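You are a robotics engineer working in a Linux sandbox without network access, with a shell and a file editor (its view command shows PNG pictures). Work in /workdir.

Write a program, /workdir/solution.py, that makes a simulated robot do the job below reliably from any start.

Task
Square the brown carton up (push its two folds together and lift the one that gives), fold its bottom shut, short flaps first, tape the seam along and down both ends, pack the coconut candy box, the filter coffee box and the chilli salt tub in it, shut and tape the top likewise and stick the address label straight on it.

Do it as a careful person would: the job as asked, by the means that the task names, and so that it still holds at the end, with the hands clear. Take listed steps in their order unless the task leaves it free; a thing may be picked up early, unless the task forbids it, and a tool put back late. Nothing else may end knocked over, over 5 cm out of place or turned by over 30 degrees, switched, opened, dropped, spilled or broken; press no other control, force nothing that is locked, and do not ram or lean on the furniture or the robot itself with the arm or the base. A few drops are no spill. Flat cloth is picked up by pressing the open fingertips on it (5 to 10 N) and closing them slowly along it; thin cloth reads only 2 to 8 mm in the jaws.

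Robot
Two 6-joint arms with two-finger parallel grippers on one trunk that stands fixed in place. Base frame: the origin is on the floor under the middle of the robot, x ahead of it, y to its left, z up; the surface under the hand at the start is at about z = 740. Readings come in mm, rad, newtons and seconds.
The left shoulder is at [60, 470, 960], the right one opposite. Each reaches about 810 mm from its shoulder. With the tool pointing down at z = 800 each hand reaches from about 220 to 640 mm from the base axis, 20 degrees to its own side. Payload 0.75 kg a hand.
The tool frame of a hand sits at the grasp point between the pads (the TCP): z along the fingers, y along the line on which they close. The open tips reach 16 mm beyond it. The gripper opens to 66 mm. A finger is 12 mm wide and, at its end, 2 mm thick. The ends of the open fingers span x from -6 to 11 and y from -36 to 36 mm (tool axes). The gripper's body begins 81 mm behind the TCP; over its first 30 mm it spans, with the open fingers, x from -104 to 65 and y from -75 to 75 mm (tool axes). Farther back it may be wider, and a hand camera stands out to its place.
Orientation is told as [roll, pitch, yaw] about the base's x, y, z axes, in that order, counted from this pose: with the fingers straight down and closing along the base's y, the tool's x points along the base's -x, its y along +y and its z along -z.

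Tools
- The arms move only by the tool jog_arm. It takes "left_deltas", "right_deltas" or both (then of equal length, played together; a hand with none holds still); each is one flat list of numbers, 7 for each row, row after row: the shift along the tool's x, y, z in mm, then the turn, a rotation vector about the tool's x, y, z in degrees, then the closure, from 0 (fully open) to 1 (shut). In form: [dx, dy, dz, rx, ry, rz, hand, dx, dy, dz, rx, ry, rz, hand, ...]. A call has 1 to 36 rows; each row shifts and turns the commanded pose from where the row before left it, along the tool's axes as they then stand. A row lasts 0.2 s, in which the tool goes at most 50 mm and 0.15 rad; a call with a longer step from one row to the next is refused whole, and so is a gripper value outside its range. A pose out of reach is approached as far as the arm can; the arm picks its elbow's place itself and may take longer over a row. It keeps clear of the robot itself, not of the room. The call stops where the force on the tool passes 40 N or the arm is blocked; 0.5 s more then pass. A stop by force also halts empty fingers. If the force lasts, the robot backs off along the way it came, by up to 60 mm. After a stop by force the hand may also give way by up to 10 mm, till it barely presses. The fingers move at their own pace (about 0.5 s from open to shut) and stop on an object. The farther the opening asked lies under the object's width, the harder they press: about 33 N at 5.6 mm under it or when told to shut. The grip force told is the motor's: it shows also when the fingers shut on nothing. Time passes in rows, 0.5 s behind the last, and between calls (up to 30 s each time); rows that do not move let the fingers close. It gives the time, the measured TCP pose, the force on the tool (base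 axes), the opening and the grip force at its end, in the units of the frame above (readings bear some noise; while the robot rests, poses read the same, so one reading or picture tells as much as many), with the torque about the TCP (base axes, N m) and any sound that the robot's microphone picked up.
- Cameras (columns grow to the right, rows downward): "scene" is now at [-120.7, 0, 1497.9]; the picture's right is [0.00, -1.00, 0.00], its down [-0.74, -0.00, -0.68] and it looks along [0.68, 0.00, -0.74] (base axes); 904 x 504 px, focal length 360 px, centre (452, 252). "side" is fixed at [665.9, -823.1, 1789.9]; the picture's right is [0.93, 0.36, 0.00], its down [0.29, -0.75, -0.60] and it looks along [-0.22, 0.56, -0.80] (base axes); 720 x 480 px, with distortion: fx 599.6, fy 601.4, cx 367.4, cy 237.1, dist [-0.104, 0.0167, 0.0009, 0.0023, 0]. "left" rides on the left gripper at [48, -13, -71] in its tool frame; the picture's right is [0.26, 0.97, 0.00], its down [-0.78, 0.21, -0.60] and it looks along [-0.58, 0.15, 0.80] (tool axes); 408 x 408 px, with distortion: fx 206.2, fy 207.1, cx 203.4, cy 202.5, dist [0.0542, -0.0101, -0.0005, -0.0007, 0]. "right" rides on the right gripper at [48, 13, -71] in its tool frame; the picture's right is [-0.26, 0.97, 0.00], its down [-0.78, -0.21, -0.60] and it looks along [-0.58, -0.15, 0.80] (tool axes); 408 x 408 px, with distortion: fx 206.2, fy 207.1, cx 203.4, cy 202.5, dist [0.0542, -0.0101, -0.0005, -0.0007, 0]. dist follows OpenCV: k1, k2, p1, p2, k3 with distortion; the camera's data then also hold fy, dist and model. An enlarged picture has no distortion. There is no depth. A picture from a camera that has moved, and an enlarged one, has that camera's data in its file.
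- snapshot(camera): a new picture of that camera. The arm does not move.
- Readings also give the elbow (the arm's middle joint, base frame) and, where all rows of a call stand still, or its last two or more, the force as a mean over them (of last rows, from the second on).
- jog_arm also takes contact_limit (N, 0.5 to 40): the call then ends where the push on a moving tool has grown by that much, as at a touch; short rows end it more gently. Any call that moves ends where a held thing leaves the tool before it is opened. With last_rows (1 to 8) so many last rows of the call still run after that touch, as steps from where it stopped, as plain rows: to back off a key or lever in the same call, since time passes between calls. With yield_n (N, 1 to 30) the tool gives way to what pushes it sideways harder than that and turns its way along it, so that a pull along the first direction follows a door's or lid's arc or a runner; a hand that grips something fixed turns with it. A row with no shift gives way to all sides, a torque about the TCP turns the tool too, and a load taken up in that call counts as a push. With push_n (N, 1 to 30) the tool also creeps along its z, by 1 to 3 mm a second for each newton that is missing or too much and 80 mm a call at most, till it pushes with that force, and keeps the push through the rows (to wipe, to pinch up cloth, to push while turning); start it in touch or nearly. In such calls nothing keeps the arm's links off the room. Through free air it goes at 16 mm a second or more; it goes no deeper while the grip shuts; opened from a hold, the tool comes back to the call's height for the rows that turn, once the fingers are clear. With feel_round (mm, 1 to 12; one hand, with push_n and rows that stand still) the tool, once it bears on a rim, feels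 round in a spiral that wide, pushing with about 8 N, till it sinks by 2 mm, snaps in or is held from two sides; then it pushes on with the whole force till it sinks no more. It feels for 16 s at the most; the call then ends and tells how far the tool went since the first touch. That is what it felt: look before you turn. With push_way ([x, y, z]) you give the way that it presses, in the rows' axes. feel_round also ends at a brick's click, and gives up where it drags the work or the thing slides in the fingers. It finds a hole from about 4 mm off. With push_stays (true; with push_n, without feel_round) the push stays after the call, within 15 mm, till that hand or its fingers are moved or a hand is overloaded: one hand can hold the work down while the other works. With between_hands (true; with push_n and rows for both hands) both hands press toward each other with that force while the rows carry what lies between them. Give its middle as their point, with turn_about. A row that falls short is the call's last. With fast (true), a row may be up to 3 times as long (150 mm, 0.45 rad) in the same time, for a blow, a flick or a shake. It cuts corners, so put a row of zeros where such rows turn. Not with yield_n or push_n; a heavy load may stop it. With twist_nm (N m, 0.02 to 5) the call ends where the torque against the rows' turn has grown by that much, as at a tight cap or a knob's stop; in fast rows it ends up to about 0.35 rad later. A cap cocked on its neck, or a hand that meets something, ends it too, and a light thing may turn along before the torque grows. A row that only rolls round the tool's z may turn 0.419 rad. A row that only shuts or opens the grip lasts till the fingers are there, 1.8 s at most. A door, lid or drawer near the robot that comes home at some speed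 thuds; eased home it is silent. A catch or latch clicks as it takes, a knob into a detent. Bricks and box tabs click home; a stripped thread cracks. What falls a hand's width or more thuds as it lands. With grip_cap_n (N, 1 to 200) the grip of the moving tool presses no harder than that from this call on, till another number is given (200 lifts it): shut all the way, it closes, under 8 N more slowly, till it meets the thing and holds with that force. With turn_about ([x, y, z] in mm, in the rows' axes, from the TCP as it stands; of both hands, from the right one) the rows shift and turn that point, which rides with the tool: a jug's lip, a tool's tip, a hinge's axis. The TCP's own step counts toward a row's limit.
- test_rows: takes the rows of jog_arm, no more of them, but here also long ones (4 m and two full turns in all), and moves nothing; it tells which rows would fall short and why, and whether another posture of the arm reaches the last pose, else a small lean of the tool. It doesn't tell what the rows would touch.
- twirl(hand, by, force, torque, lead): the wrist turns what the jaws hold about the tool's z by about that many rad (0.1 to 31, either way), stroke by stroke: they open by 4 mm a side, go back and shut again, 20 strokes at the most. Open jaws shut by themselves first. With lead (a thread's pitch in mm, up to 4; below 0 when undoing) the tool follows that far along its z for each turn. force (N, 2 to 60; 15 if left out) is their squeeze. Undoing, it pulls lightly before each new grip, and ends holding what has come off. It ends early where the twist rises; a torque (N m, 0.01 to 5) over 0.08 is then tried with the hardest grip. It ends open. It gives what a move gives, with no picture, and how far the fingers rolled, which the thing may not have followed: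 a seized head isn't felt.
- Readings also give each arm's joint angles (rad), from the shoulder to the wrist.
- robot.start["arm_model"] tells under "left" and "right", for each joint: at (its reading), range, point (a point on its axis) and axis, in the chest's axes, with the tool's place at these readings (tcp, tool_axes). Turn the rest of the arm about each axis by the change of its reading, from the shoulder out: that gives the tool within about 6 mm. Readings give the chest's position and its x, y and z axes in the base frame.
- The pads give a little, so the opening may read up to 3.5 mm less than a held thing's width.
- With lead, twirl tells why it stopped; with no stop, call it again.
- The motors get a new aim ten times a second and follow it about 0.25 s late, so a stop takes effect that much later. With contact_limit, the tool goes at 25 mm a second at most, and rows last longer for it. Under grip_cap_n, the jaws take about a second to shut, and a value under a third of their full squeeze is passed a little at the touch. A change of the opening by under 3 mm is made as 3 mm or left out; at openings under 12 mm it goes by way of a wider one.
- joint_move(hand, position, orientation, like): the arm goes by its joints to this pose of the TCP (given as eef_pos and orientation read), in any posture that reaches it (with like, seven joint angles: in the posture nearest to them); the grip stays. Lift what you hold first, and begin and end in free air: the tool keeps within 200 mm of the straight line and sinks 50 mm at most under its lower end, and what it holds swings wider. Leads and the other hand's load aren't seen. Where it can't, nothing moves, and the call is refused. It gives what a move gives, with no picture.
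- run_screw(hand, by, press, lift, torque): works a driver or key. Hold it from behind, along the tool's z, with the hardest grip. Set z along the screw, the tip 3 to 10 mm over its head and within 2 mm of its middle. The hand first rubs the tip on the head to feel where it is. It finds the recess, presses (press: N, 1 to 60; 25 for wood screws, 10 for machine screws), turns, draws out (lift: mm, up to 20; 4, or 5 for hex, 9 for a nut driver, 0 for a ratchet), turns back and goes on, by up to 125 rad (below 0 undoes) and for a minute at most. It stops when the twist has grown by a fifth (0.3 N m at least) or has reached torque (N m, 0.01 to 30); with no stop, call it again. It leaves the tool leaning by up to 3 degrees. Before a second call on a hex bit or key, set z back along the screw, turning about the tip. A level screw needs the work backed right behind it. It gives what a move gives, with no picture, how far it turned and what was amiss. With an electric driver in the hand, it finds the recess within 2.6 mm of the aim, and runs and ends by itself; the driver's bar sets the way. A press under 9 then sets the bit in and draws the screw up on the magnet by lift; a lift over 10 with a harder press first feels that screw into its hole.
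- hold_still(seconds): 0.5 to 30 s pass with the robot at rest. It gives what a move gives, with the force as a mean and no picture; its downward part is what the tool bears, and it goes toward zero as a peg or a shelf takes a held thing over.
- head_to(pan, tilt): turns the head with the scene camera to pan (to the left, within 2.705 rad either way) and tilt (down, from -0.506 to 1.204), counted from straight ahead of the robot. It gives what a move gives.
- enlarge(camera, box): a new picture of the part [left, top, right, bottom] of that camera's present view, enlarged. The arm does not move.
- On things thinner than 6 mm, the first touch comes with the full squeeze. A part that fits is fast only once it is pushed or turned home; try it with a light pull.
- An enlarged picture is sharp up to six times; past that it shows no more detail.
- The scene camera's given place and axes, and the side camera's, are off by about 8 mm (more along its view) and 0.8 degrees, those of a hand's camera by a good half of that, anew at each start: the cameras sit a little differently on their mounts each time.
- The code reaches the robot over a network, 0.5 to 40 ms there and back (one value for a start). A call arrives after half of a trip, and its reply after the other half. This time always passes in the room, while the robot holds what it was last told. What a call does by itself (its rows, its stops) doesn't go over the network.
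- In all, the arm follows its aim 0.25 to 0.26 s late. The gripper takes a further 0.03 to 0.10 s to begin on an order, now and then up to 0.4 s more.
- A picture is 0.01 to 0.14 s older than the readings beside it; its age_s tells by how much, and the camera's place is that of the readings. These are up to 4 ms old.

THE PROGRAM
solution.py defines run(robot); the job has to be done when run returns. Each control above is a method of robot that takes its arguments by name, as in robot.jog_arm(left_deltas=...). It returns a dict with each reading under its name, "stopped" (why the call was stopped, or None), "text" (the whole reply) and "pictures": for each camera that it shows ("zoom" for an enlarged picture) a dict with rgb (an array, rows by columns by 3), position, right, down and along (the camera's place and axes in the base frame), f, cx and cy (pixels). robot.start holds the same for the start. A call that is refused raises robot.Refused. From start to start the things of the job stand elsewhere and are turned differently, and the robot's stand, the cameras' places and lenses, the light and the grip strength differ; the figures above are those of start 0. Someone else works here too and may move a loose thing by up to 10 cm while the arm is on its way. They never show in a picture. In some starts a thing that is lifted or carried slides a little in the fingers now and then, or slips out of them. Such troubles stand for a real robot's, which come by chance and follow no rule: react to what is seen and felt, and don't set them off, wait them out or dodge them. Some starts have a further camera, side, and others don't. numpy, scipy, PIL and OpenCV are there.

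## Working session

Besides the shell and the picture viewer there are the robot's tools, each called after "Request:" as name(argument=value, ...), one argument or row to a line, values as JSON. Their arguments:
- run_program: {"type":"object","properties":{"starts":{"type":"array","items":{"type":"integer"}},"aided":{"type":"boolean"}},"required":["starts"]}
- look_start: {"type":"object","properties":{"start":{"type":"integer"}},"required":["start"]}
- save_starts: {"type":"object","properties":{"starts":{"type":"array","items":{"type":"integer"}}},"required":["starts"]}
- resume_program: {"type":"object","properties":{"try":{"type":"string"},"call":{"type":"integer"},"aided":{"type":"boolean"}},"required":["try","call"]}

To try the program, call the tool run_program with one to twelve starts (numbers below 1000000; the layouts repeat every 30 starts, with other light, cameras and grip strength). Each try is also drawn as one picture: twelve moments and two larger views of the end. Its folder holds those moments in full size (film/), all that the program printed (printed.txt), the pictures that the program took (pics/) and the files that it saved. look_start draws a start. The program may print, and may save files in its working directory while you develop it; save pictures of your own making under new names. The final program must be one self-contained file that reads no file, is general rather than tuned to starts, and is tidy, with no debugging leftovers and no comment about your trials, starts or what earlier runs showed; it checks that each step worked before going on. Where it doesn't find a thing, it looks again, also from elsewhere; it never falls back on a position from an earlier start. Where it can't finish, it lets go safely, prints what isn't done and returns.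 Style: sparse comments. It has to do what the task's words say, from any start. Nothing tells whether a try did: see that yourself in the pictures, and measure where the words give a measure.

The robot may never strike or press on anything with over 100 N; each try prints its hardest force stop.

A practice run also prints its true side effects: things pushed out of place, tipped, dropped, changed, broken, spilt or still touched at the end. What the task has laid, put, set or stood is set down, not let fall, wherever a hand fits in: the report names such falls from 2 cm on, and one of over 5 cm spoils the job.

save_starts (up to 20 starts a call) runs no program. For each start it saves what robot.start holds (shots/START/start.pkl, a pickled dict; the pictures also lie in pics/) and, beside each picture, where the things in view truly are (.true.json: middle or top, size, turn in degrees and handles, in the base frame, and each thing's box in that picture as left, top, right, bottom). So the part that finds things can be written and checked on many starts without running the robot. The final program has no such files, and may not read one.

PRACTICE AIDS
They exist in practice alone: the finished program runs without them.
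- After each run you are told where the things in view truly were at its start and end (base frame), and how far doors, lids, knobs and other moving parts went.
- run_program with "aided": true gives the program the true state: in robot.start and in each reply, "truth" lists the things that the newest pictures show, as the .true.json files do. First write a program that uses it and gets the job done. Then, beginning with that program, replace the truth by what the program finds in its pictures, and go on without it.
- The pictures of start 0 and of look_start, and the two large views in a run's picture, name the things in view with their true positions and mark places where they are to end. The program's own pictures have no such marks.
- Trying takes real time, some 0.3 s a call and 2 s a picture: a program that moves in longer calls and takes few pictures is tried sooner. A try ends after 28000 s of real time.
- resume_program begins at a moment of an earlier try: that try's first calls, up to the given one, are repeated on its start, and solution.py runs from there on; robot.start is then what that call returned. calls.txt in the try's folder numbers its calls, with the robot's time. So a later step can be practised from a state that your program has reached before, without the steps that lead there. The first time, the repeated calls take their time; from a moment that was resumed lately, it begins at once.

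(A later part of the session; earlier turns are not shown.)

```bash
cd /workdir && cat src/e_erect.py
```

```text
# ---------------------------------------------------------------- squaring the carton up

CRACKED = 10


def see_lying(job, corners, free=(0, 1, 2, 3)):
    guess = [np.r_[job.lying[:3], corner, 0] for corner in corners]
    job.lying = find_lying(job.rig.look(vec(job.lying[0], job.lying[1] - 40, TABLE + 60), 420), guess, list(free))
    print('lying', job.lying.round(1), truth_lying(job))  # DEV
    return Pose(vec(*job.lying[:2], TABLE), Rz(job.lying[2])), job.lying[3]


def at_folds(flat, force, angle, lean, radius=164):
    """The left fingertips at the left fold, the right ones at the right fold when its wall has risen by that angle."""
    anchor, P = flat.at(0, 113, 0), flat.at(0, -110 - radius * cos(angle), 1 + radius * sin(angle))
    return (Way(anchor, flat.R @ frame(vec(0, -sin(24), -cos(24)), -X), 0, flat.R @ vec(0, -force, -6)),
            Way(P, flat.R @ aimed(90, 90 - lean), 0, unit(anchor - P) * force))


def beside_folds(flat, by, z):
    return [Way(w.P + flat.R @ vec(0, by * s, z), w.R, 0) for w, s in zip(at_folds(flat, 0, 0, 28), (1, -1))]


def roomiest_place(job):
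    def worth(P):
        flat = Pose(P, np.eye(3))
        outline = flat.place(cuboid(range(-131, 132, 26), (113, -274), (5,)))
        leaning = flat.place(cuboid(range(-131, 132, 26), (113,), (0,)))
        hands = *beside_folds(flat, 12, 0), chock(flat, 12), prop(flat, 104, 10), *at_ends(Pose(P + Z * 127, flat.R), 130, 5, -90)
        room = clearance(np.vstack([outline, *[leaning + (Y + Z) * d for d in (30, 60, 80)], *map(hand_points, hands)]), obstacles(job))
        return min(room, 20) - abs(P[1] + 130) / 20 - abs(P[0] - job.work[0] - 10) / 10

    xs = np.arange(max(335, job.edge + 80), 425, 10)
    return max((vec(x, y, TABLE) for x in xs for y in range(-220, -59, 5)), key=worth)


def make_room(job):
    """Slide the flat carton, under two fingertips, to where both folds can be got at."""
    rig, goal = job.rig, roomiest_place(job)
    print('goal', goal, [round(clearance(hand_points(w), obstacles(job))) for w in beside_folds(Pose(goal, np.eye(3)), 12, 0)])  # DEV

    def presses(pose, z, force=ZERO):
        return (Way(pose.at(0, 80, z), pose.R @ aimed(-60, np.interp(pose.P[1], (-200, -80), (52, 78))), 0, force),
                Way(pose.at(0, -225, z), pose.R @ aimed(45, 88), 0, force))

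    for attempt in range(4):
        flat = see_flat(job)
        print('flat', job.lying.round(1), truth_lying(job))  # DEV
        if norm(flat.P - goal) < 12 + 6 * attempt and abs(flat.yaw) < 4 + 2 * attempt:
            return
        stations = [Pose(flat.P + (goal - flat.P) * u, Rz(flat.yaw * (1 - u))) for u in np.linspace(0, 1, 5)]
        drag = unit(goal - flat.P) * 2.5
        ways = [presses(flat, 110), presses(flat, 45)]
        rig.enter(ways + [presses(s, 8) for s in stations])
        rig.both(ways[1])
        if norm(see_flat(job).P - flat.P) < 15:
            rig.both(presses(flat, 8), presses(flat, 8, -Z * 8), step=12)
            rig.both(*[presses(s, 8, drag - Z * 8) for s in stations], step=12, turn=.05, hold=1)
            rig.both(presses(stations[-1], 25), step=15)
        rig.withdraw()
    raise Failed('the flat carton did not slide')


def crack(job):
    """Push the two folds together and lift the right one until the walls have parted."""
    rig, left = job.rig, job.left
    flat = see_flat(job)

    def pairs(*stages):
        return [at_folds(flat, *stage) for stage in stages]

    rig.enter([beside_folds(flat, 14, 130), beside_folds(flat, 14, 0), *pairs((0, 12, 4), (0, 66, 15))])
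    rig.both(beside_folds(flat, 14, 45))
    if norm(see_flat(job).P - flat.P) > 8:
        raise Failed('the carton has been moved')
    rig.both(beside_folds(flat, 14, 12), step=15)
    if not job.touches:
        touch_table(job)
        rig.both([Way(arm.now.P + Z * 3) for arm in rig.arms])
        flat = see_flat(job)
    rig.both(beside_folds(flat, 12, 2.5), beside_folds(flat, -2, 2), *pairs((10, 0, 28)), step=4)
    print('pushed', lags(job))  # DEV
    rig.both(*pairs((10, 12, 28)), step=10)
    for sweep in range(6):
        rig.both(*pairs(*[(16 + 2 * sweep, 12, lean) for lean in np.linspace(30, 4, 16)[::1 - sweep % 2 * 2]]), turn=.05)
        print('sweep', sweep, lags(job))  # DEV
        if left.now.P[1] < left.goal.P[1] - 18:
            break
        if see_lying(job, (2, 8, 15), range(5))[1] > 8:
            rig.both(*pairs((12, 25, 15), (8, 40, 15), (6, 55, 15), (5, 66, 15)), step=15, hold=8)
            print('top', lags(job), truth_lying(job))  # DEV
            rig.both(*pairs((5, 55, 15), (4, 40, 15), (3, 28, 15), (0, 24, 15, 185)), step=15)
            job.right.shift(flat.R @ vec(0, -20, 30))
            if see_lying(job, (2, 20, 35, 50))[1] < CRACKED:
                raise Failed('the carton fell flat again')
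            return
    rig.both(*pairs((5, 0, 28)), beside_folds(flat, 14, 10), step=10)
    raise Failed('the folds did not give')


def notch(wall, angle, dip, beyond=0, push=0, gap=56):
    """The right hand with the raised fold between its fingertips; wall: the pose of the wall on the table."""
    R = wall.R @ frame(vec(0, cos(dip), -sin(dip)), -X)
    slope = max(angle, dip)
    out = wall.R @ vec(0, -cos(slope), sin(slope))
    fold = wall.at(0, -110 - (163 + beyond) * cos(angle), 10 + (163 + beyond) * sin(angle))
    P = fold + R[:, 1] * gap / 2 - out * gap * cos(dip) / sin(slope)
    return Way(P, R, gap, wall.R @ vec(0, sin(angle), cos(angle)) * push)


def chock(wall, away=0, z=1):
    """The left fingertips on the table, behind the left fold."""
    return Way(wall.at(0, HALF_LENGTH + 6 + away, z), wall.R @ aimed(-90, 68), 40)


def prop(wall, angle, away=0):
    """The left fingertips on the left wall, well above the groove of its fold."""
    along, out = vec(0, -cos(angle), sin(angle)), vec(0, sin(angle), cos(angle))
    P = wall.at(*vec(0, HALF_LENGTH + away, BOARD) + along * 32 + out * (BOARD + 1))
    return Way(P, wall.R @ aimed(-90, 68 - angle / 3.7), 40, wall.R @ out * -2 * (not away))


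def square(job):
    """Raise the wall well past upright and keep it there a while, so that it springs back to square."""
    rig, left, right = job.rig, job.left, job.right
    rig.withdraw()
    wall, corner = see_lying(job, (job.lying[3],))
    half = max(corner, 62)
    first, slack = notch(wall, corner, 62), notch(wall, half, 55).moved(wall.R @ Y * -18)
    near = chock(wall, 12, 14), first.moved(wall.R @ vec(0, -30, 15))
    begin = [(chock(wall).pushing(wall.R @ vec(0, -3, -6)), notch(wall, angle, 55, 0, 2)) for angle in (40, 52, 62) if angle > corner]
    change = [(way, slack) for way in (chock(wall, 22, 3), chock(wall, 22, 28), prop(wall, half, 26))]
    rise = [(prop(wall, angle), notch(wall, angle, 55, 0, 2)) for angle in np.linspace(half, 104, 5)]
    over = [notch(wall, angle, 55 + (angle - 104) / 2) for angle in (113, 121, 129, 136)]
    back = [notch(wall, angle, 58, beyond) for angle, beyond in ((122, 5), (110, 10), (95, 20), (85, 35), (75, 70))]
    rig.enter([[way.moved(Z * 80) for way in near] if begin else [way.moved(Z * 80) for way in change[-1]]] + begin + change + rise)
    if norm(see_lying(job, (corner,))[0].P - wall.P) > 8:
        raise Failed('the carton has been moved')
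    if begin:
        rig.both(near)
        rig.both((chock(wall, 10, 3), first), (chock(wall, -1, 2), first), (begin[0][0], first), step=7)
        print('chocked', lags(job), truth_lying(job))  # DEV
        rig.both(*begin, step=12)
        print('half', lags(job), truth_lying(job))  # DEV
        rig.both(*change[:2], step=12)
        print('slack', lags(job), truth_lying(job))  # DEV
    rig.both(change[-1], rise[0], step=12)
    print('propped', lags(job), truth_lying(job))  # DEV
    rig.both(*rise, step=12)
    print('risen', lags(job), truth_lying(job))  # DEV
    drop = right.bear_down(4)
    print('drop', drop, lags(job))  # DEV
    left.go(prop(wall, 104, 22).moved(Z * 12), prop(wall, 104, 110).moved(Z * 110), step=20)
    left.park()
    right.go(over[0].moved(drop), step=12)
    print('past', lags(job))  # DEV
    if see_lying(job, (70, 90, 112))[1] > 100:
        right.go(*[way.moved(drop) for way in over[1:]], step=12)
        rig.wait(8)
        print('over', lags(job), truth_lying(job))  # DEV
        right.go(*back[:2], step=15)
    right.go(*back[2:], step=15)
    if abs(see_lying(job, (45, 75, 90, 105))[1] - 90) > 12:
        raise Failed('the carton is not square')


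def square_up(job):
    if not job.tries or see_lying(job, (2, 20, 45, 70, 95))[1] < CRACKED:
        make_room(job)
        crack(job)
    if abs(job.lying[3] - 90) > 8:
        square(job)


# ---------------------------------------------------------------- standing and turning the carton

INVERTED, UPRIGHT = TABLE + LONG_HINGE + FLAP, TABLE + LONG_HINGE + BOARD


def see_box(job, upper, corner=90):
    """Where the standing carton is; job.box holds the guess, `upper` the folds of its upper flaps."""
    z = job.box.P[2]
    lower = STRAIGHT if z == INVERTED else SHUT

    def shape(x, y, yaw, angle=corner):
        return Pose(vec(x, y, z), Rz(yaw)).place(carton_shape(angle, upper, lower))

    def find(sight):
        count = 3 if corner else 4
        starts = [(*job.box.P[:2] + d, job.box.yaw, 90)[:count] for d in ((0, 0), (40, 0), (-40, 0), (0, 40), (0, -40))]
        x, quality = sight.fit([(shape, ['card'], ['table'])], starts, (8, 8, 4, 4)[:count])
        print('box', x.round(1), round(quality, 2), round(sight.explained(shape(*x), 'card'), 2), truth_box(job))  # DEV
        if quality < .88 or sight.explained(shape(*x), 'card') < .8:
            raise Failed('the standing carton is not seen')
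        return x

    x = search(job.rig, find, job.box.P + Z * 20, 440)
    job.box = Pose(vec(*x[:2], z), Rz(x[2]))
    return job.box


def unmoved(job, upper):
    before = job.box
    box = see_box(job, upper)
    if norm(box.P - before.P) > 10 or abs(box.yaw - before.yaw) > 5:
        raise Failed('the carton has been moved')


def at_ends(pose, reach, dip, roll, gap=58):
    """Both hands before the end walls; roll turns them about the carton's length."""
    return tuple(Way(pose.at(0, s * reach, 0), pose.R @ Ry(roll) @ aimed(-90 * s, dip), gap) for s in (1, -1))


def squeezing(pair, force):
    towards = unit(pair[1].P - pair[0].P) * force
    return pair[0].pushing(towards), pair[1].pushing(-towards)


def stand(job):
    """Squeeze the end walls and roll the carton on to its top flaps."""
    rig = job.rig
    wall, corner = see_lying(job, (job.lying[3],))
    start = wall.at(0, -127 * cos(corner), 127)
    end = vec(job.work[0] + 44, job.work[1], INVERTED)

    def held(u, reach=112, up=0, skew=5):
        return at_ends(Pose(start + (end - start) * u + Z * up, Rz(wall.yaw * (1 - u))), reach, skew, 90 * u - 90)

    carry = [held(0, up=60)] + [held(u, up=90) for u in np.linspace(0, 1, 7)[1:]]
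    rig.withdraw()
    rig.enter([held(0, 170, 110, 18), held(0, 140)] + carry + [held(1, 170, 40)])
    if norm(see_lying(job, (corner,))[0].P - wall.P) > 10:
        raise Failed('the carton has been moved')
    rig.both(held(0, 145, 20), held(0, 130))
    rig.both(held(0), squeezing(held(0), 16), step=10, hold=1)
    print('squeeze', lags(job), truth_box(job))  # DEV
    rig.both(*[squeezing(pair, 16) for pair in carry], step=20, turn=.1)
    print('rolled', lags(job), truth_box(job))  # DEV
    rig.both(squeezing(held(1, up=-6), 16), step=10, hold=1)
    print('down', lags(job), truth_box(job))  # DEV
    rig.both(held(1, up=-6), held(1, 125, -6), step=8)
    rig.both(held(1, 190, 60))
    job.box = Pose(vec(*job.work[:2], INVERTED), np.eye(3))
    see_box(job, STRAIGHT, None)
```

```bash
cd /workdir && cat src/c_vision.py src/d_start.py
```

```text
# ---------------------------------------------------------------- shapes

TABLE, WORK_Y = 740, -220
HALF_LENGTH, HALF_WIDTH, BOARD, FLAP = 110, 80, 3, 80
LONG_HINGE, SHORT_HINGE = 51, 47
STRAIGHT, SHUT = (0, 0, 0, 0), (90, 90, 90, 90)

GUN_HEIGHT = 769
GRIP, ROLLER = vec(-85, -17, 0), vec(140, -50, 0)
GUN_HANDLE = cuboid((-153, -23), (-28, -6), (-16, 16))
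GUN_ROLL = cylinder(35, 9, 54, (-24, 24))
GUN_DISC = cylinder(35, 9, 33, (24,))
GUN_ROLLER = cylinder(140, -50, 12.5, (-26, 26))

LABEL_HEIGHT = 815
LABEL = cuboid((-57, 57), (-38, 38), (0,))

Good = namedtuple('Good', 'name colour length width height axis')
CANDY = Good('coconut candy box', 'green', 110, 50, 34, None)
COFFEE = Good('filter coffee box', 'red', 90, 52, 40, None)
TUB = Good('chilli salt tub', 'card', 54, 54, 46, 'z')
GOODS = CANDY, TUB, COFFEE

HAND_BODY = np.vstack([cuboid((-37, 20), range(-75, 76, 30), (-75, -97)), cuboid((-100, -70), (-22, 22), (-94,)),
                       cuboid((-113, 60), (-22, 22), (-117,)), cuboid((60,), (0,), (-75,)), cuboid((-35, 35), (-35, 35), (-140, -200))])
FINGER_SECTIONS = (0, 6, 2, 16), (-4, 9, 7, 6), (-8, 12, 12, -4), (-17, 20, 22, -27), (-27, 27, 26, -50)


class Pose(namedtuple('Pose', 'P R')):
    def at(self, x, y, z):
        return self.P + self.R @ vec(x, y, z)

    def place(self, points):
        return self.P + points @ self.R.T

    @property
    def yaw(self):
        return heading(self.R[:, 1]) - 90


def on_its_side(good):
    return good._replace(width=good.height, height=good.width, axis=good.axis and 'y')


def good_shape(good):
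    x, y, z = (vec(-.5, .5) * size for size in good[2:5])
    if good.axis == 'z':
        return cylinder(0, 0, x[1], z)
    return cylinder(0, 0, x[1], y) @ Rx(90) if good.axis else cuboid(x, y, z)


def carton_shape(corner, upper, lower):
    """The panels of the carton: y along its length, z along the tube; flaps in the order far, left, near, right."""
    across = vec(sin(corner), -cos(corner), 0) * HALF_WIDTH
    corners = [across - Y * HALF_LENGTH, across + Y * HALF_LENGTH, Y * HALF_LENGTH - across, -Y * HALF_LENGTH - across]
    panels = []
    for i, hinge in enumerate((LONG_HINGE, SHORT_HINGE) * 2):
        a, b = corners[i], corners[(i + 1) % 4]
        along = unit(b - a)
        out = vec(along[1], -along[0], 0)
        edge = np.array([a - along * 2, b + along * 2])
        panels.append(np.vstack([edge + Z * z + out * t for z in (hinge, -hinge) for t in (0, BOARD)]))
        edge = np.array([a + along * 2, b - along * 2])
        for up, fold in ((Z, upper[i]), (-Z, lower[i])):
            way, face = up * cos(fold) - out * sin(fold), out * cos(fold) + up * sin(fold)
            panels.append(np.vstack([edge + up * hinge + way * r + face * t for r in (0, FLAP) for t in (0, BOARD)]))
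    return np.array(panels)


def lying_shape(x, y, yaw, corner, tilt=0):
    """The carton on its side, by the middle of the wall that it lies on; tilt lifts it about its left fold."""
    R = Rz(yaw) @ Rx(-tilt)
    fold = vec(x, y, TABLE + BOARD) + Rz(yaw) @ Y * HALF_LENGTH
    centre = fold + R @ vec(0, -HALF_LENGTH - HALF_WIDTH * cos(corner), HALF_WIDTH * sin(corner))
    return Pose(centre, R @ Ry(-90)).place(carton_shape(corner, STRAIGHT, STRAIGHT))


def hand_points(way):
    fingers = [cuboid((back, front), vec(-1, 1) * (way.gap / 2 + thick), (z,)) for back, front, thick, z in FINGER_SECTIONS]
    return Pose(way.P - way.R @ TIP, way.R).place(np.vstack([*fingers, HAND_BODY]))


def clearance(points, blocks):
    """How near the points come to the blocks (pose, half sizes)."""
    beyond = [np.abs((points - pose.P) @ pose.R) - half for pose, half in blocks]
    return min((np.linalg.norm(np.maximum(d, 0), axis=1) + np.minimum(d.max(1), 0)).min() for d in beyond)


def finger_shape(side, gap, length=1., margin=0.):
    tip = cuboid((-margin, 6 + margin), (-margin, 1 + margin), (16 + margin,))
    root = cuboid((-9 - margin, 14 + margin), (-margin, 9.5 + margin), (-8,))
    return (np.vstack([tip, tip + (root - tip) * length]) + Y * gap / 2) * vec(1, side, 1)


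# ---------------------------------------------------------------- vision

def find_table_colour(rgb):
    """The table is the bluest thing in view."""
    logs = np.log(cv2.GaussianBlur(rgb.astype(np.float32), (0, 0), 1.5) + 4).reshape(-1, 3)
    logs = logs[logs[:, 2] > np.percentile(logs[:, 2], 80) - .6]
    blue = logs[:, 2] - logs[:, 0]
    return np.median(logs[blue > np.percentile(blue, 97) - .15], 0)


class Sight:
    """A picture with its camera; colours are judged against the blue of the table."""

    def __init__(self, picture, error, table_colour=None):
        self.rgb, self.picture = picture['rgb'], picture
        self.focal, self.centre = picture['f'], vec(picture['cx'], picture['cy'])
        self.table_colour, self.classes = table_colour, None
        self.correct(error)

    def correct(self, error):
        axes = np.array([self.picture[k] for k in ('right', 'down', 'along')], float)
        self.origin, self.axes = vec(*self.picture['position']) + error[:3] @ axes, rot(error[3:]) @ axes

    def project(self, P):
        d = (P - self.origin) @ self.axes.T
        return self.centre + self.focal * d[..., :2] / d[..., 2:]

    def scale(self, P):
        return self.focal / ((P - self.origin) @ self.axes[2])

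    def ground(self, u, z):
        ray = np.concatenate([(u - self.centre) / self.focal, np.ones_like(u[..., :1])], -1) @ self.axes
        return self.origin + ray * (z - self.origin[2]) / ray[..., 2:]

    def colour(self, *names):
        if self.classes is None:
            logs = np.log(cv2.GaussianBlur(self.rgb.astype(np.float32), (0, 0), .8) + 4)
            r, light, b = np.moveaxis(logs - self.table_colour, -1, 0)
            r, b = r - light, b - light
            red = (r > .55) & (b > np.interp(r, (.55, .72, 1.4), (-.42, -.7, -1.04)))
            white = (self.rgb.min(2) > 235) | (light > .25) & (b - r < -.28) & (r > .08) & (r < .4) & (b > -.36)
            card = ~red & ((r > .36) & (b < np.where(light > -.5, -.45, -.64)) | (light > .15) & (r > .15) & (b < -.36))
            self.classes = {'table': ~white & (b - r > -.28) & (b > -.25) & (r > -.2), 'green': (r < .02) & (b < -.42),
                            'red': red, 'white': white, 'card': card, 'orange': card & (r > .74) & (b < -.95)}
        return np.any([self.classes[name] for name in names], 0)

    def tint(self, points):
        """The median hue about these points, whatever the light's strength."""
        u = self.project(points).astype(np.float32)[None]
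        logs = np.log(cv2.remap(self.rgb, u[..., 0], u[..., 1], cv2.INTER_LINEAR)[0] + 4.)
        return np.median(logs[:, ::2] - logs[:, 1:2], 0)

    def blobs(self, mask, z, least):
        """Patches of at least that many mm2 at height z, largest first: (area, points on that plane)."""
        mask = cv2.morphologyEx(mask.astype(np.uint8), cv2.MORPH_OPEN, np.ones((3, 3)))
        found = []
        for contour in cv2.findContours(mask, cv2.RETR_EXTERNAL, cv2.CHAIN_APPROX_NONE)[0]:
            points = self.ground(contour[:, 0].astype(float), z)
            area = cv2.contourArea(points[:, :2].astype(np.float32))
            if area > least:
                found.append((area, points))
        return sorted(found, key=lambda blob: -blob[0])

    def draw(self, parts, size=None, corner=0, zoom=1):
        """The silhouette of convex parts, in the picture or in a window of it."""
        mask = np.zeros(size or self.rgb.shape[:2], np.uint8)
        for part in parts:
            u = (self.project(part) - corner) * zoom
            cv2.fillConvexPoly(mask, cv2.convexHull((u * 16).astype(np.int32)), 1, cv2.LINE_8, 4)
        return mask.astype(np.float32)

    def share(self, parts, *names):
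        """Which part of the silhouette has one of these colours."""
        mask = self.draw(parts)
        return float((mask * self.colour(*names)).sum() / max(mask.sum(), 1))

    def explained(self, parts, name):
        """Which part of the patches of that colour that it overlaps the silhouette covers."""
        mask = cv2.dilate(self.draw(parts), np.ones((7, 7))) > 0
        patches = cv2.connectedComponents(cv2.erode(self.colour(name).astype(np.uint8), np.ones((5, 5))))[1]
        return float(mask[np.isin(patches, patches[mask]) & (patches > 0)].sum()) / max(np.isin(patches, patches[mask & (patches > 0)]).sum(), 1)

    def fit(self, layers, starts, steps, rounds=5, doubt=None):
        """Find the parameters for which the silhouettes cover most of their own colours and least of others.

        layers: (parameters -> convex parts, own colours, other colours). doubt: how far the parameters may
        lie from the start. Gives the parameters and how well they fit, 1 at best.
        """
        u = self.project(np.vstack([part for shape, _, _ in layers for s in starts for part in shape(*s)]))
        margin = 20 + .15 * np.ptp(u, axis=0).max()
        corner, extent = u.min(0) - margin, np.ptp(u, axis=0) + 2 * margin
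        zoom = 360 / math.sqrt(extent.prod())
        size = tuple(int(n) for n in extent * zoom)
        weights = [cv2.warpAffine(self.colour(*own).astype(np.float32) - self.colour(*other),
                                  np.c_[np.eye(2), -corner] * zoom, size).ravel() for _, own, other in layers]

        def masks(x):
            return [self.draw(shape(*x), size[::-1], corner, zoom).ravel() for shape, _, _ in layers]

        def gain(x, start):
            total = sum(m @ w for m, w in zip(masks(x), weights))
            return total if doubt is None else total - 20 * (((x - start) / doubt) ** 2).sum()

        def climb(x, start, steps, rounds):
            best, moves = gain(x, start), list(np.diag(steps))
            for _ in range(rounds):
                for _ in range(12):
                    origin = x
                    for move in moves + [None]:
                        move = x - origin if move is None else move
                        for sign in (1, -1):
                            while move.any() and (value := gain(x + sign * move, start)) > best:
                                x, best = x + sign * move, value
                    if x is origin:
                        break
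                moves = [move / 2 for move in moves]
            return best, x, start

        steps = vec(*steps)
        _, x, start = max((climb(vec(*s), vec(*s), steps, 1) for s in starts), key=lambda o: o[0])
        x = climb(x, start, steps / 2, rounds - 1)[1]
        right, known, area = np.sum([(m @ w, m @ np.abs(w), m.sum()) for m, w in zip(masks(x), weights)], 0)
        return x, float(right / max(known, .3 * area, 1))

    def fingertips(self, way, reach):
        """Where the two fingertips of a hand at about `way` show: (side, pixel) for those seen clearly."""
        hand = Pose(way.P - way.R @ TIP, way.R)
        bright = cv2.GaussianBlur(self.rgb, (0, 0), 1).max(2).astype(np.float32)
        dark = 1 / (1 + np.exp((bright - .62 * min(np.percentile(bright, 70), 170)) / 6))
        scale = self.scale(way.P)
        n, span = int(36 * scale), int(reach * scale)
        scores, expected = [], []
        for side in (1, -1):
            u = self.project(hand.at(TIP[0], side * way.gap / 2, TIP[2]))
            finger, halo, longer = (self.draw([hand.place(finger_shape(side, way.gap, *size))], (2 * n + 1,) * 2, u - n)
                                    for size in ((1, 0), (.9, 3.5), (1.8, 0)))
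            halo *= 1 - longer
            patch = cv2.getRectSubPix(dark, (2 * (n + span) + 1,) * 2, tuple(u))
            scores.append(cv2.matchTemplate(patch, finger / finger.sum() - halo / halo.sum(), cv2.TM_CCORR))
            expected.append(u)
        slack = np.ones((int(8 * scale) | 1,) * 2, np.uint8)
        near = np.zeros_like(scores[0])
        near[cv2.minMaxLoc(sum(cv2.dilate(s, slack) for s in scores))[3][::-1]] = 1
        peaks = [cv2.minMaxLoc(s * cv2.dilate(near, slack)) for s in scores]
        return [(side, u + peak[3] - span) for side, u, peak in zip((1, -1), expected, peaks) if peak[1] > .78]


def middle(points):
    return vec(*cv2.minAreaRect(points[:, :2].astype(np.float32))[0])


def find_lying(sight, guess, free):
    """The carton on its side: x, y, yaw, corner angle, tilt; `free` says which of them are sought."""
    def filled(x):
        full = vec(*guess[0])
        full[free] = x
        full[3] = np.clip(full[3], 0, 137)
        return full

    def shape(*x):
        return lying_shape(*filled(x))

    x, quality = sight.fit([(shape, ['card'], ['table'])], [vec(*g)[free] for g in guess], vec(8, 8, 4, 6, 3)[free])
    print(f'q{quality:.2f} e{sight.explained(shape(*x), "card"):.2f}', end=' ')  # DEV
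    if quality < .9 or sight.explained(shape(*x), 'card') < .8:
        raise Failed('the carton is not seen lying on the table')
    return filled(x)


def find_flat(sight):
    for _, points in sight.blobs(sight.colour('card'), TABLE + 9, 40000):
        x, y = middle(points)
        guess = [(*(vec(x, y, 0) + Rz(yaw) @ Y * HALF_WIDTH)[:2], yaw, 2, 0) for yaw in (-50, -25, 0, 25, 50)]
        return find_lying(sight, guess, [0, 1, 2])[:3]
    raise Failed('the flat carton is not seen')


def fit_good(sight, good, starts, floor, others):
    def pose(x, y, yaw):
        return Pose(vec(x, y, floor + good.height / 2), Rz(yaw))

    layer = lambda *x: [pose(*x).place(good_shape(good))], [good.colour], others
    x, quality = sight.fit([layer], starts, (4, 4, 8 * (good.axis != 'z')))
    return pose(*x), quality


def find_good(sight, good, ignored):
    """The good as it stands or lies, and its pose."""
    hidden = cv2.dilate(sight.draw(ignored), np.ones((11, 11))) > 0
    mask = cv2.morphologyEx((sight.colour(good.colour) & ~hidden).astype(np.uint8), cv2.MORPH_CLOSE, np.ones((5, 5)))
    options = []
    for area, outline in sight.blobs(mask, TABLE + good.height / 2, .4 * good.length * good.width):
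        if area > 3 * good.length * good.width or good.axis and sight.share([outline], 'orange') < .03:
            continue
        patch = sight.draw([outline])
        for form, bonus in ((good, 0), (on_its_side(good), -.1)):
            starts = [(*middle(outline), yaw) for yaw in range(0, 180, 180 if form.axis == 'z' else 30)]
            pose, quality = fit_good(sight, form, starts, TABLE, ['table'])
            drawn = sight.draw([pose.place(good_shape(form))])
            common = (patch * drawn).sum()
            options.append((quality * common / patch.sum() * (common / drawn.sum()) ** .4 + bonus, form, pose))
    quality, form, pose = max(options, key=lambda o: o[0], default=(0, None, None))
    print('good', good.colour, vec(*[o[0] for o in options]).round(2), end=' ')  # DEV
    if quality < .72:
        raise Failed(f'the {good.name} is not seen')
    return form, pose


def find_gun(sight):
    def pose(x, y, yaw):
        return Pose(vec(x, y, GUN_HEIGHT) - Rz(yaw) @ vec(35, 9, 0), Rz(yaw))

    def layer(part, own, others):
        return lambda *x: [pose(*x).place(part)], own, others

    layers = [layer(GUN_HANDLE, ['red'], ['table']), layer(GUN_ROLL, ['card', 'red'], ['table']), layer(GUN_DISC, ['red'], ['card'])]
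    for area, outline in sight.blobs(sight.colour('red'), GUN_HEIGHT + 24, 1500):
        if area < 5000 and sight.share([cylinder(*middle(outline), 52, (GUN_HEIGHT + 24,))], 'card') > .3:
            x, quality = sight.fit(layers, [(*middle(outline), yaw) for yaw in range(-60, 91, 15)], (6, 6, 4))
            if quality > .85 and sight.share(layers[0][0](*x), 'red') > .25:
                return pose(*x)
    raise Failed('the tape gun is not seen')


def find_label(sight, z, wanted):
    mask = cv2.morphologyEx(sight.colour('white').astype(np.uint8), cv2.MORPH_CLOSE, np.ones((7, 7)))
    for area, outline in sight.blobs(mask, z, 5000):
        centre, size, angle = cv2.minAreaRect(outline[:, :2].astype(np.float32))
        if abs(max(size) - 114) < 14 and abs(min(size) - 76) < 10 and wanted(vec(*centre)):
            return Pose(vec(*centre, z), Rz(wrap(angle + 90 * (size[1] > size[0]), 180)))
    raise Failed('the label is not seen')


def find_table_edge(sight):
    """The x of the table's near edge where the carton is worked on; the blue rim below it shows 20 mm nearer."""
    xs, ys = np.mgrid[150:450:2., -620:350:10.]
    u = sight.project(np.dstack([xs, ys, np.full_like(xs, TABLE)])).astype(np.float32)
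    blue = cv2.remap(sight.colour('table').astype(np.uint8), u[..., 0], u[..., 1], cv2.INTER_NEAREST)
    solid = cv2.erode(blue, np.ones((5, 1), np.uint8))
    seen = solid.any(0)
    if seen.sum() < 20:
        raise Failed('the table is not seen')
    lines = [xs[solid.argmax(0), 0][seen] - slope * (ys[0, seen] - WORK_Y) for slope in np.linspace(-.2, .2, 41)]
    edges = max(lines, key=lambda e: (np.abs(e - np.percentile(e, 25)) < 4).sum())
    return float(np.percentile(edges, 25)) + 16


# ---------------------------------------------------------------- finding the bearings

HEAD = -.06, .87
SHOWING = [(0, .4, 2.8, -.8, -1.5, -.8), (.1, -.2, 2.4, -1.7, -1.3, -.1), (-.1, .5, 1.9, -1.9, -1.5, -.2),
           (.7, .8, 1.3, -1.9, -1.2, .2), (1, .9, 1.1, -1.3, -1, -.1), (1, .7, 1.6, -.7, -.8, .2),
           (1, .9, .8, 1.2, 1, -1.8), (.4, .1, 1.8, .6, 1.6, -1.8)]
EXPECTED_ERROR = np.r_[6, 6, 9, .01, .01, .01, np.tile(np.r_[vec(1.4, .6, .6, 3.5, .9, 3.5) * DEG, 3, 3, 3], 2)]
RESTING = vec(0, 1.2, 0)


def assume(rig, x):
    rig.camera_error, rig.left.zero, rig.left.mount, rig.right.zero, rig.right.mount = np.split(
        x * EXPECTED_ERROR, (6, 12, 15, 21))


def adjust(job):
    """Solve for the camera's mounting and the arms' errors, from the fingertips seen and the table touched."""
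    rig = job.rig

    def misses(x):
        assume(rig, x)
        out = []
        for side, motors, gap, picture, finger, pixel in job.sightings:
            arm, sight = getattr(rig, side), Sight(picture, rig.camera_error)
            way = arm.way_at(motors + arm.zero)
            out += list((sight.project(way.P + way.R[:, 1] * finger * gap / 2) - pixel) / sight.scale(way.P))
        for side, motors in job.touches:
            arm = getattr(rig, side)
            way = arm.way_at(motors + arm.zero)
            out += [way.P[2] - 3 * abs(way.R[2, 0]) - TABLE] * 3
        return np.r_[out, x * .7]

    plans = [arm.plan - arm.zero for arm in rig.arms]
    for loss in ('soft_l1', 'cauchy'):
        job.errors = least_squares(misses, job.errors, loss=loss, f_scale=3, max_nfev=12).x
    spread = np.median(np.abs(misses(job.errors)[:-len(job.errors)]))
    for arm, plan in zip(rig.arms, plans):
        arm.plan = plan + arm.zero
        arm.goal = arm.way_at(arm.plan)
    rig.wide.correct(rig.camera_error)
    print('cal', len(job.sightings), spread.round(2), rig.camera_error[:3].round(1), *[f'{(a.zero / DEG).round(1)} {a.mount.round(1)}' for a in rig.arms]) if job.touches else 0  # DEV
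    return spread


def calibrate(job):
    """Show the fingertips to the scene camera in several postures."""
    rig = job.rig
    rig.park()
    rig.face(*HEAD)
    rig.table_colour = find_table_colour(rig.wide.rgb)
    shots = []
    for arm in rig.arms:
        poses = np.array(SHOWING) * JOINT_SIGN[arm.side]
        arm.jump(np.r_[PARKED, poses[0, 3:]])
        for q in poses:
            arm.jump(q)
            shots.append((arm, arm.motors, arm.gap, rig.look(arm.now.P, 230)))
        arm.park()
        arm.jump(np.r_[PARKED, RESTING])
    for reach in (45, 15, 6):
        job.sightings = []
        for arm, motors, gap, sight in shots:
            sight.correct(rig.camera_error)
            job.sightings += [(arm.side, motors, gap, dict(sight.picture, rgb=None), *tip)
                              for tip in sight.fingertips(arm.way_at(motors + arm.zero).opened(gap), reach)]
        if min(sum(s[0] == arm.side for s in job.sightings) for arm in rig.arms) < 7:
            raise Failed('the fingertips are not seen')
        spread = adjust(job)
    if spread > 2:
        raise Failed('the pictures of the fingertips do not agree')


def touch_table(job):
    """Lower both hands until they rest on the table, and correct the arms' heights by that."""
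    rig = job.rig
    heights = {arm: [arm.now.P[2]] for arm in rig.arms}
    for _ in range(14):
        rig.play({arm: [arm.goal.moved(-Z * 2.5)] for arm in heights})
        for arm, zs in list(heights.items()):
            zs.append(arm.now.P[2])
            if len(zs) > 3 and zs[-4] - zs[-1] < 2.2:
                job.touches += [(arm.side, arm.motors)] * bool(zs[-1] < TABLE + 8.5)
                print('touch', arm.side, vec(*zs).round(1), 'aim', arm.goal.P[2].round(1), end='; ')  # DEV
                del heights[arm]
        if not heights:
            return adjust(job)
    raise Failed('the table is not felt')


def search(rig, find, near=None, height=260):
    """Look for a thing about the place where it should be, then everywhere, then with the arms and the head moved."""
    if near is not None:
        try:
            return find(rig.look(near, height))
        except Failed:
            pass
    try:
        return find(rig.look(vec(430, -80, TABLE), 760))
    except Failed:
        pass
    for pan in (.3, -.4):
        rig.face(pan, HEAD[1])
        try:
            return find(rig.look(vec(430, 700 * pan, TABLE), 760))
        except Failed as failure:
            reason = failure
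        finally:
            rig.face(*HEAD)
    raise reason


class Job:
    """What is known of the things, and how often the present step has been tried."""

    def __init__(self, rig):
        self.rig, self.left, self.right = rig, rig.left, rig.right
        self.edge = self.work = self.lying = self.box = self.label = None
        self.gun = self.gun_home = self.gun_left = None
        self.goods, self.packed, self.sightings, self.touches = {}, {}, [], []
        self.errors = np.zeros(len(EXPECTED_ERROR))
        self.folded, self.tries = False, 0


def obstacles(job, but=None):
    """Blocks to keep clear of: goods, the label and its feeder, the tape gun and the standing carton."""
    gun, label = job.gun_home, job.label
    blocks = [(pose, vec(*good[2:5]) / 2) for good, pose in job.goods.items() if good != but]
    blocks += [(label, vec(58, 39, 4)), (Pose(label.at(26, 0, -35), label.R), vec(61, 62, 38)),
               (Pose(gun.at(0, -25, 0), gun.R), vec(155, 22, 18))]
    blocks += [(Pose(gun.at(35, 9, 0), Rz(a)), vec(54, 22, 26)) for a in (0, 45, 90, 135)]
    return blocks + [(job.box, vec(88, 118, 135))] * bool(job.box)


def see_flat(job):
    x, y, yaw = search(job.rig, find_flat)
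    job.lying = vec(x, y, yaw, 2, 0)
    return Pose(vec(x, y, TABLE), Rz(yaw))


def see_label(job):
    near = job.label and job.label.P
    job.label = search(job.rig, lambda sight: find_label(sight, LABEL_HEIGHT, lambda p: p[1] > -50), near)
    return job.label


def see_goods(job):
    """Look for the goods that are not packed yet."""
    carton = job.box.place(carton_shape(90, STRAIGHT, SHUT)) if job.box else lying_shape(*job.lying)
    ignored = [*carton, job.gun_home.place(np.vstack([GUN_HANDLE, GUN_ROLL]))]
    known = {good.name: pose.P for good, pose in job.goods.items()}
    job.goods = dict(search(job.rig, lambda sight: find_good(sight, good, ignored), known.get(good.name))
                     for good in GOODS if good.name not in job.packed)


def survey(job):
    rig = job.rig
    calibrate(job)
    job.edge = search(rig, find_table_edge)
    job.work = vec(np.clip(job.edge + 90, 365, 410), WORK_Y, TABLE)
    job.gun_home = job.gun_left = search(rig, find_gun)
    see_flat(job)
    see_label(job)
    see_goods(job)
    compare(job); print('edge', job.edge)  # DEV
```

```bash
cd /workdir && cat dev/tail.py mk3.sh dev/lg.sh dev/l3.py src/z_run.py; ls runs; sed -n '/^def notch/,/^def square_up/p' runs/071_start17/solution.py
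```

```text
# ================================================================ DEV
import pickle, glob, time, traceback
from PIL import Image
np.set_printoptions(linewidth=200, formatter={'float': lambda v: f'{v:.4g}' if abs(v) > .005 else '0'})
TRUTH = {}
LAST = 99
TRIES = 2
_call = Rig.call
def _counted(self, tool, **k):
    self.n = getattr(self, 'n', 0) + 1
    r = _call(self, tool, **k)
    self.t = r.get('time', getattr(self, 't', 0))
    for t in r.get('truth') or []: TRUTH[t['name'].replace('brown carton ', '')] = t
    if r.get('stopped'): print('STOP', self.n, r['stopped'][:130])
    if 'as far as the arm can' in r.get('text', ''): print('SHORT', self.n, r['text'].split('as far as the arm can')[1][:100])
    for l in r.get('text', '').split('\n'):
        if 'heard' in l.lower(): self.heard = getattr(self, 'heard', []) + [l[7:40]]
    for h in SHOULDER:
        if h + '_wrist_force' in r: getattr(self, h).F = vec(*r[h + '_wrist_force'])
    return r
Rig.call = _counted
def truth(job):
    if 'truth' in job.rig.robot.start: job.rig.call('snapshot', camera='scene')
    return TRUTH
def truth_lying(job):
    T = truth(job)
    if 'brown carton' not in T: return ''
    c = T['brown carton']; return f"| true {c['centre']} {c['yaw'] + 90} tilt {c['tilt']} wall {T['left wall']['now']}"
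def truth_box(job):
    T = truth(job)
    if not {'brown carton', 'left wall', 'right wall'} <= set(T): return ''
    c = T['brown carton']; P = (vec(*T['left wall']['centre']) + vec(*T['right wall']['centre'])) / 2
    f = lambda e: [round(T.get(f'{n} {e} flap', {'now': -99})['now']) for n in ('back', 'left', 'front', 'right')]
    return f"| true {P.round()} {wrap(c['yaw'] + 90, 180)} tilt {c['tilt']} wall {T['left wall']['now']} bot {f('bottom')} top {f('top')}"
def lags(job):
    h = getattr(job.rig, 'heard', []); job.rig.heard = []
    return ' '.join(f"{a.side[0]} {(a.now.P - a.goal.P).round()} F{a.F.round()} w{a.gap:.0f}" for a in job.rig.arms) + (f' {h}' if h else '')
def compare(job):
    T = truth(job); out = []
    for n, p in [(g.name, p) for g, p in job.goods.items()] + [('red tape gun', job.gun_home), ('address label', job.label)]:
        if n in T: out.append(f"{n.split()[1]} {(p.P - T[n]['centre'])[:2].round(1)} {wrap(heading(p.R[:, 0]) - T[n]['yaw'], 90):.1f}")
    print('errors', *out, 'work', job.work)
def shot(job, name, P=None, size=420, side=True):
    P = job.work + Z * 100 if P is None else P
    Image.fromarray(job.rig.look(P, size).rgb).save(name + 'c.png')
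    c = SIDE.get('c')
    if c and side:
        s = Sight(dict(c, rgb=None), np.zeros(6)); u = s.project(P); h = vec(1.5, 1) * size * s.scale(P) / 2
        box = np.r_[np.maximum(u - h, 0), np.minimum(u + h, (720, 480))]
        Image.fromarray(job.rig.call('enlarge', camera='side', box=[int(v) for v in box])['pictures']['zoom']['rgb']).save(name + 'i.png')
SIDE = {}
def plain(v):
    if isinstance(v, Pose): return ('@pose', v.P, v.R)
    if isinstance(v, Way): return ('@way', *v)
    if isinstance(v, Good): return ('@good', *v)
    if isinstance(v, Sight): return ('@sight', dict(v.picture, rgb=v.rgb[..., :0]))
    if isinstance(v, dict): return {plain(k): plain(x) for k, x in v.items()}
    return v
def unplain(v):
    if isinstance(v, tuple) and v and isinstance(v[0], str):
        if v[0] == '@pose': return Pose(*v[1:])
        if v[0] == '@way': return Way(*v[1:])
        if v[0] == '@good': return Good(*v[1:])
        if v[0] == '@sight': return Sight(v[1], np.zeros(6))
    if isinstance(v, dict): return {unplain(k): unplain(x) for k, x in v.items()}
    return v
def objs(job): return job, job.rig, job.left, job.right
def mark(job, name):
    job.rig.wait(.5)
    st = [plain({k: v for k, v in o.__dict__.items() if k not in ('rig', 'robot', 'left', 'right', 'arms')}) for o in objs(job)]
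    with open('state2.pkl', 'ab') as f: pickle.dump((job.rig.t, np.r_[job.left.motors, job.right.motors], st, TRUTH, SIDE), f)
    print('MARK', name, job.rig.n, 't', round(job.rig.t))
def restore(job):
    t = job.rig.robot.start['time']; key = np.r_[job.left.motors, job.right.motors]
    for fn in sorted(glob.glob('../*/state2.pkl'), reverse=True):
        with open(fn, 'rb') as f:
            while True:
                try: t1, k1, st, T, S = pickle.load(f)
                except EOFError: break
                if abs(t1 - t) < 3 + t * .02 and np.abs(k1 - key).max() < .012:
                    for o, d in zip(objs(job), st): o.__dict__.update(unplain(d))
                    TRUTH.update(T); SIDE.update(S); job.rig.wide.correct(job.rig.camera_error); return
    raise SystemExit('NOT RESTORED')
def begin(job):
    robot = job.rig.robot; job.done = 0
    if robot.start['time'] > 0: restore(job)
    elif 'side' in robot.start['pictures']: SIDE['c'] = dict(robot.start['pictures']['side'], rgb=None)
def trouble(job, e):
    print('  FAILED call', job.rig.n, 't', round(job.rig.t), lags(job), truth_box(job), [f'{l.name}:{l.lineno}' for l in traceback.extract_tb(e.__traceback__)[2:5]]); shot(job, f'fail{job.rig.n}')
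import builtins
def print(*a, **k):
    with open('log.txt', 'a') as f: builtins.print(*a, **k, file=f)
    if a and str(a[0]).startswith(('Trouble', 'Not done', 'The carton is', 'While')): builtins.print(*a, **k)
IN_LINE_ = frame(-X, Z)
def truth_gun(job):
    T = truth(job)
    if 'red tape gun' not in T: return None
    g = T['red tape gun']; C = vec(*g['centre']); H = vec(*g['handles'][0]); R1 = job.right.now.R @ IN_LINE_ if C[2] > 800 else Rz(g['yaw'])
    def res(w):
        R = rot(w) @ R1; hx = math.hypot(R[0, 0], R[1, 0])
        return np.r_[(R @ vec(-93.2, -17, 0) - (H - C)) / .5, (math.acos(np.clip(R[2, 2], -1, 1)) / DEG - g['tilt']) / .4, hx * wrap(heading(R[:, 0]) - g['yaw']) / .4, w / .3]
    return Pose(C, rot(least_squares(res, np.ones(3) * .01).x) @ R1)
def gun_rel(job):
    G = truth_gun(job)
    if G is None: return ''
    w = job.right.now; p = w.P - w.R @ job.right.point
    return f'| true roller in tool {(w.R.T @ (G.at(140, -50, 0) - p)).round(1)} turn {(rotvec(w.R.T @ G.R @ IN_LINE_.T) / DEG).round(1)}'
def roller(job):
    G = truth_gun(job); T = TRUTH
    if G is None: return lags(job)
    c = T['brown carton']; R = Rz(wrap(c['yaw'] + 90, 180)); P = (vec(*T['left wall']['centre']) + vec(*T['right wall']['centre'])) / 2
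    h = getattr(job.rig, 'heard', []); job.rig.heard = []; M = R.T @ G.R
    return f"{(R.T @ (G.at(140, -50, 0) - P)).round()} psi {math.atan2(M[1, 0], -M[2, 0]) / DEG:.0f} tilt {M[0, 0] / DEG:.0f} F{job.right.F.round()} box {(P - job.box.P).round()} {h or ''}"
def truth_good(job, good, pose):
    T = truth(job)
    if good.name not in T: return ''
    g = T[good.name]
    return f"| good {(pose.R.T @ (vec(*g['centre']) - pose.P)).round()} yaw {wrap(g['yaw'] - pose.yaw, 180):.0f} tilt {g.get('tilt')}"
def truth_label(job, pose):
    g = truth(job).get('address label')
    return g and f"| label {(pose.R.T @ (vec(*g['centre']) - pose.P)).round()} yaw {wrap(g['yaw'] + 90 - pose.yaw, 180):.0f} tilt {g.get('tilt')}"
#!/bin/bash
# dev build: ./mk3.sh [extra files]
cat src/[a-z]_*.py dev/tail.py "$@" > solution.py
python3 -c "import solution"
#!/bin/bash
# lg.sh RUN [grep pattern] : print logs of a run
for d in /workdir/runs/$1_start*; do echo "=== ${d##*/}"; grep -E "${2:-.}" $d/log.txt | sed -e 's/np.float32//g' | cut -c1-${3:-230}; done
LAST = 3


# ---------------------------------------------------------------- the job

STEPS = [('finding the things', survey, 2), ('squaring the carton up', square_up, 5), ('standing it bottom up', stand, 3),
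         ('folding the bottom shut', shut, 4), ('taping the bottom', tape, 6), ('turning the carton upright', turn_over, 3),
         ('packing the goods', pack, 8), ('folding the top shut', shut, 4), ('taping the top', tape, 6),
         ('sticking the label on', stick_label, 2)]


def let_go(job):
    """Put the tape gun down if it is in the hand, and park both arms."""
    for _ in range(3):
        try:
            if job.gun and job.right.gap > 10:
                clear_gun(job)
                put_gun_back(job)
            job.gun = None
            return job.rig.withdraw()
        except Failed as failure:
            print('While letting go:', failure)


def attempt(job, name, step, tries):
    tries = min(tries, TRIES)  # DEV
    for job.tries in range(tries):
        try:
            step(job)
            return True
        except Failed as failure:
            print(f'Trouble {name}: {failure}.')
            trouble(job, failure)  # DEV
            let_go(job)
    return False


def run(robot):
    job = Job(Rig(robot))
    begin(job)  # DEV
    for done, step in enumerate(STEPS):
        if done < job.done: continue  # DEV
        if done >= LAST: return  # DEV
        if not attempt(job, *step):
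            print('Not done:', ', '.join(name for name, _, _ in STEPS[done:]) + '.')
            return
        job.done = done + 1; mark(job, step[1].__name__)  # DEV
    print('The carton is packed, taped and labelled.')
003_start0
004_start0
005_start1
006_start14
007_start1
008_start14
009_start14
010_start14
011_start14
012_start14
013_start14
014_start14
015_start14
016_start14
017_start14
018_start18
019_start16
020_start16
021_start10
021_start16
022_start14
023_start14
024_start16
025_start16
026_start16
027_start16
028_start16
029_start16
030_start16
031_start16
032_start16
033_start13
033_start16
033_start4
034_start16
035_start16
036_start16
037_start16
038_start16
039_start16
040_start16
041_start16
042_start16
043_start16
044_start16
045_start16
046_start16
047_start16
048_start16
049_start16
049_start21
049_start3
049_start8
050_start0
050_start11
050_start16
051_start11
051_start16
052_start16
053_start16
054_start16
055_start16
056_start16
057_start16
058_start16
059_start16
060_start16
061_start16
062_start16
063_start16
064_start16
065_start16
066_start16
067_start16
068_start0
068_start17
068_start26
068_start3
071_start0
071_start11
071_start114
071_start127
071_start17
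071_start26
072_start0
072_start11
072_start127
072_start18
072_start19
072_start26
073_start0
073_start127
073_start18
073_start19
073_start26
074_start0
074_start127
074_start18
def notch(wall, angle, dip, beyond=0, push=0, gap=40):
    """The right hand with the raised fold between its fingertips; wall: the pose of the wall on the table."""
    R = wall.R @ frame(vec(0, cos(dip), -sin(dip)), -X)
    slope = max(angle, dip)
    out = wall.R @ vec(0, -cos(slope), sin(slope))
    fold = wall.at(0, -110 - (163 + beyond) * cos(angle), 10 + (163 + beyond) * sin(angle))
    P = fold + R[:, 1] * gap / 2 - out * gap * cos(dip) / sin(slope)
    return Way(P, R, gap, wall.R @ vec(0, sin(angle), cos(angle)) * push)


def square(job):
    """Raise the wall past upright, so that it springs back to square."""
    rig, left, right = job.rig, job.left, job.right
    start, corner = see_lying(job, (job.lying[3],))
    goal = vec(job.work[0] + 10, -220, TABLE)

    def wall(u):
        return Pose(start.P + (goal - start.P) * u, Rz(start.yaw * (1 - u)))

    def prop(pose, angle, lean, z):
        R = pose.R @ frame(vec(0, -sin(lean), -cos(lean)), -X)
        return Way(pose.at(0, 113 - max(z, 0) * cos(angle) / sin(angle), z), R, 0, pose.R @ Y * -4)

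    rise = [(prop(wall(u), angle, lean, z), notch(wall(u), angle, 55, 2 if angle < 90 else -2, 3))
            for angle, u, lean, z in ((40, 0, 24, -2), (55, 0, 24, -1), (65, .1, 28, 6), (70, .5, 36, 10),
                                      (75, 1, 42, 12), (87, 1, 46, 14), (98, 1, 50, 16)) if angle > corner]
    end = wall(1)
    over = [notch(end, angle, 58 + (angle - 104) / 2, -5).pushing(Y * 2) for angle in np.linspace(104, 138, 5)]
    back = [notch(end, angle, 58, beyond) for angle, beyond in ((122, 5), (110, 10), (95, 20), (85, 35), (75, 70))]
    first = notch(start, corner, 62)
    near = first.moved(start.R @ vec(0, -30, 15))
    if left.parked:
        left.enter([prop(start, 90, 24, -2).moved(vec(0, 30, z)).pushing(ZERO) for z in (130, 0)] + [pair[0] for pair in rise])
        left.go(prop(start, 90, 24, 10).moved(Y * 20).pushing(ZERO))
    else:
        right.shift(Z * 60)
    right.enter([near.moved(Z * 70), first] + [pair[1] for pair in rise] + over + back)
    rig.both((prop(start, 90, 24, -2).moved(Y * 5).pushing(ZERO), near))
    right.go(first, step=15)
    rig.both(*rise, step=15)
    print('risen', lags(job), truth_lying(job))  # DEV
    rig.both((prop(end, 90, 50, 25).moved(Y * 25).pushing(ZERO), over[0]), step=10)
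    left.shift(vec(0, 105, 115))
    right.go(*over[1:], step=15)
    rig.wait(8)
    print('over', lags(job), truth_lying(job))  # DEV
    right.go(*back, step=15)
    job.lying[:3] = *goal[:2], 0
    if abs(see_lying(job, (75, 90, 105))[1] - 90) > 12:
        raise Failed('the carton is not square')


def square_up(job):
```

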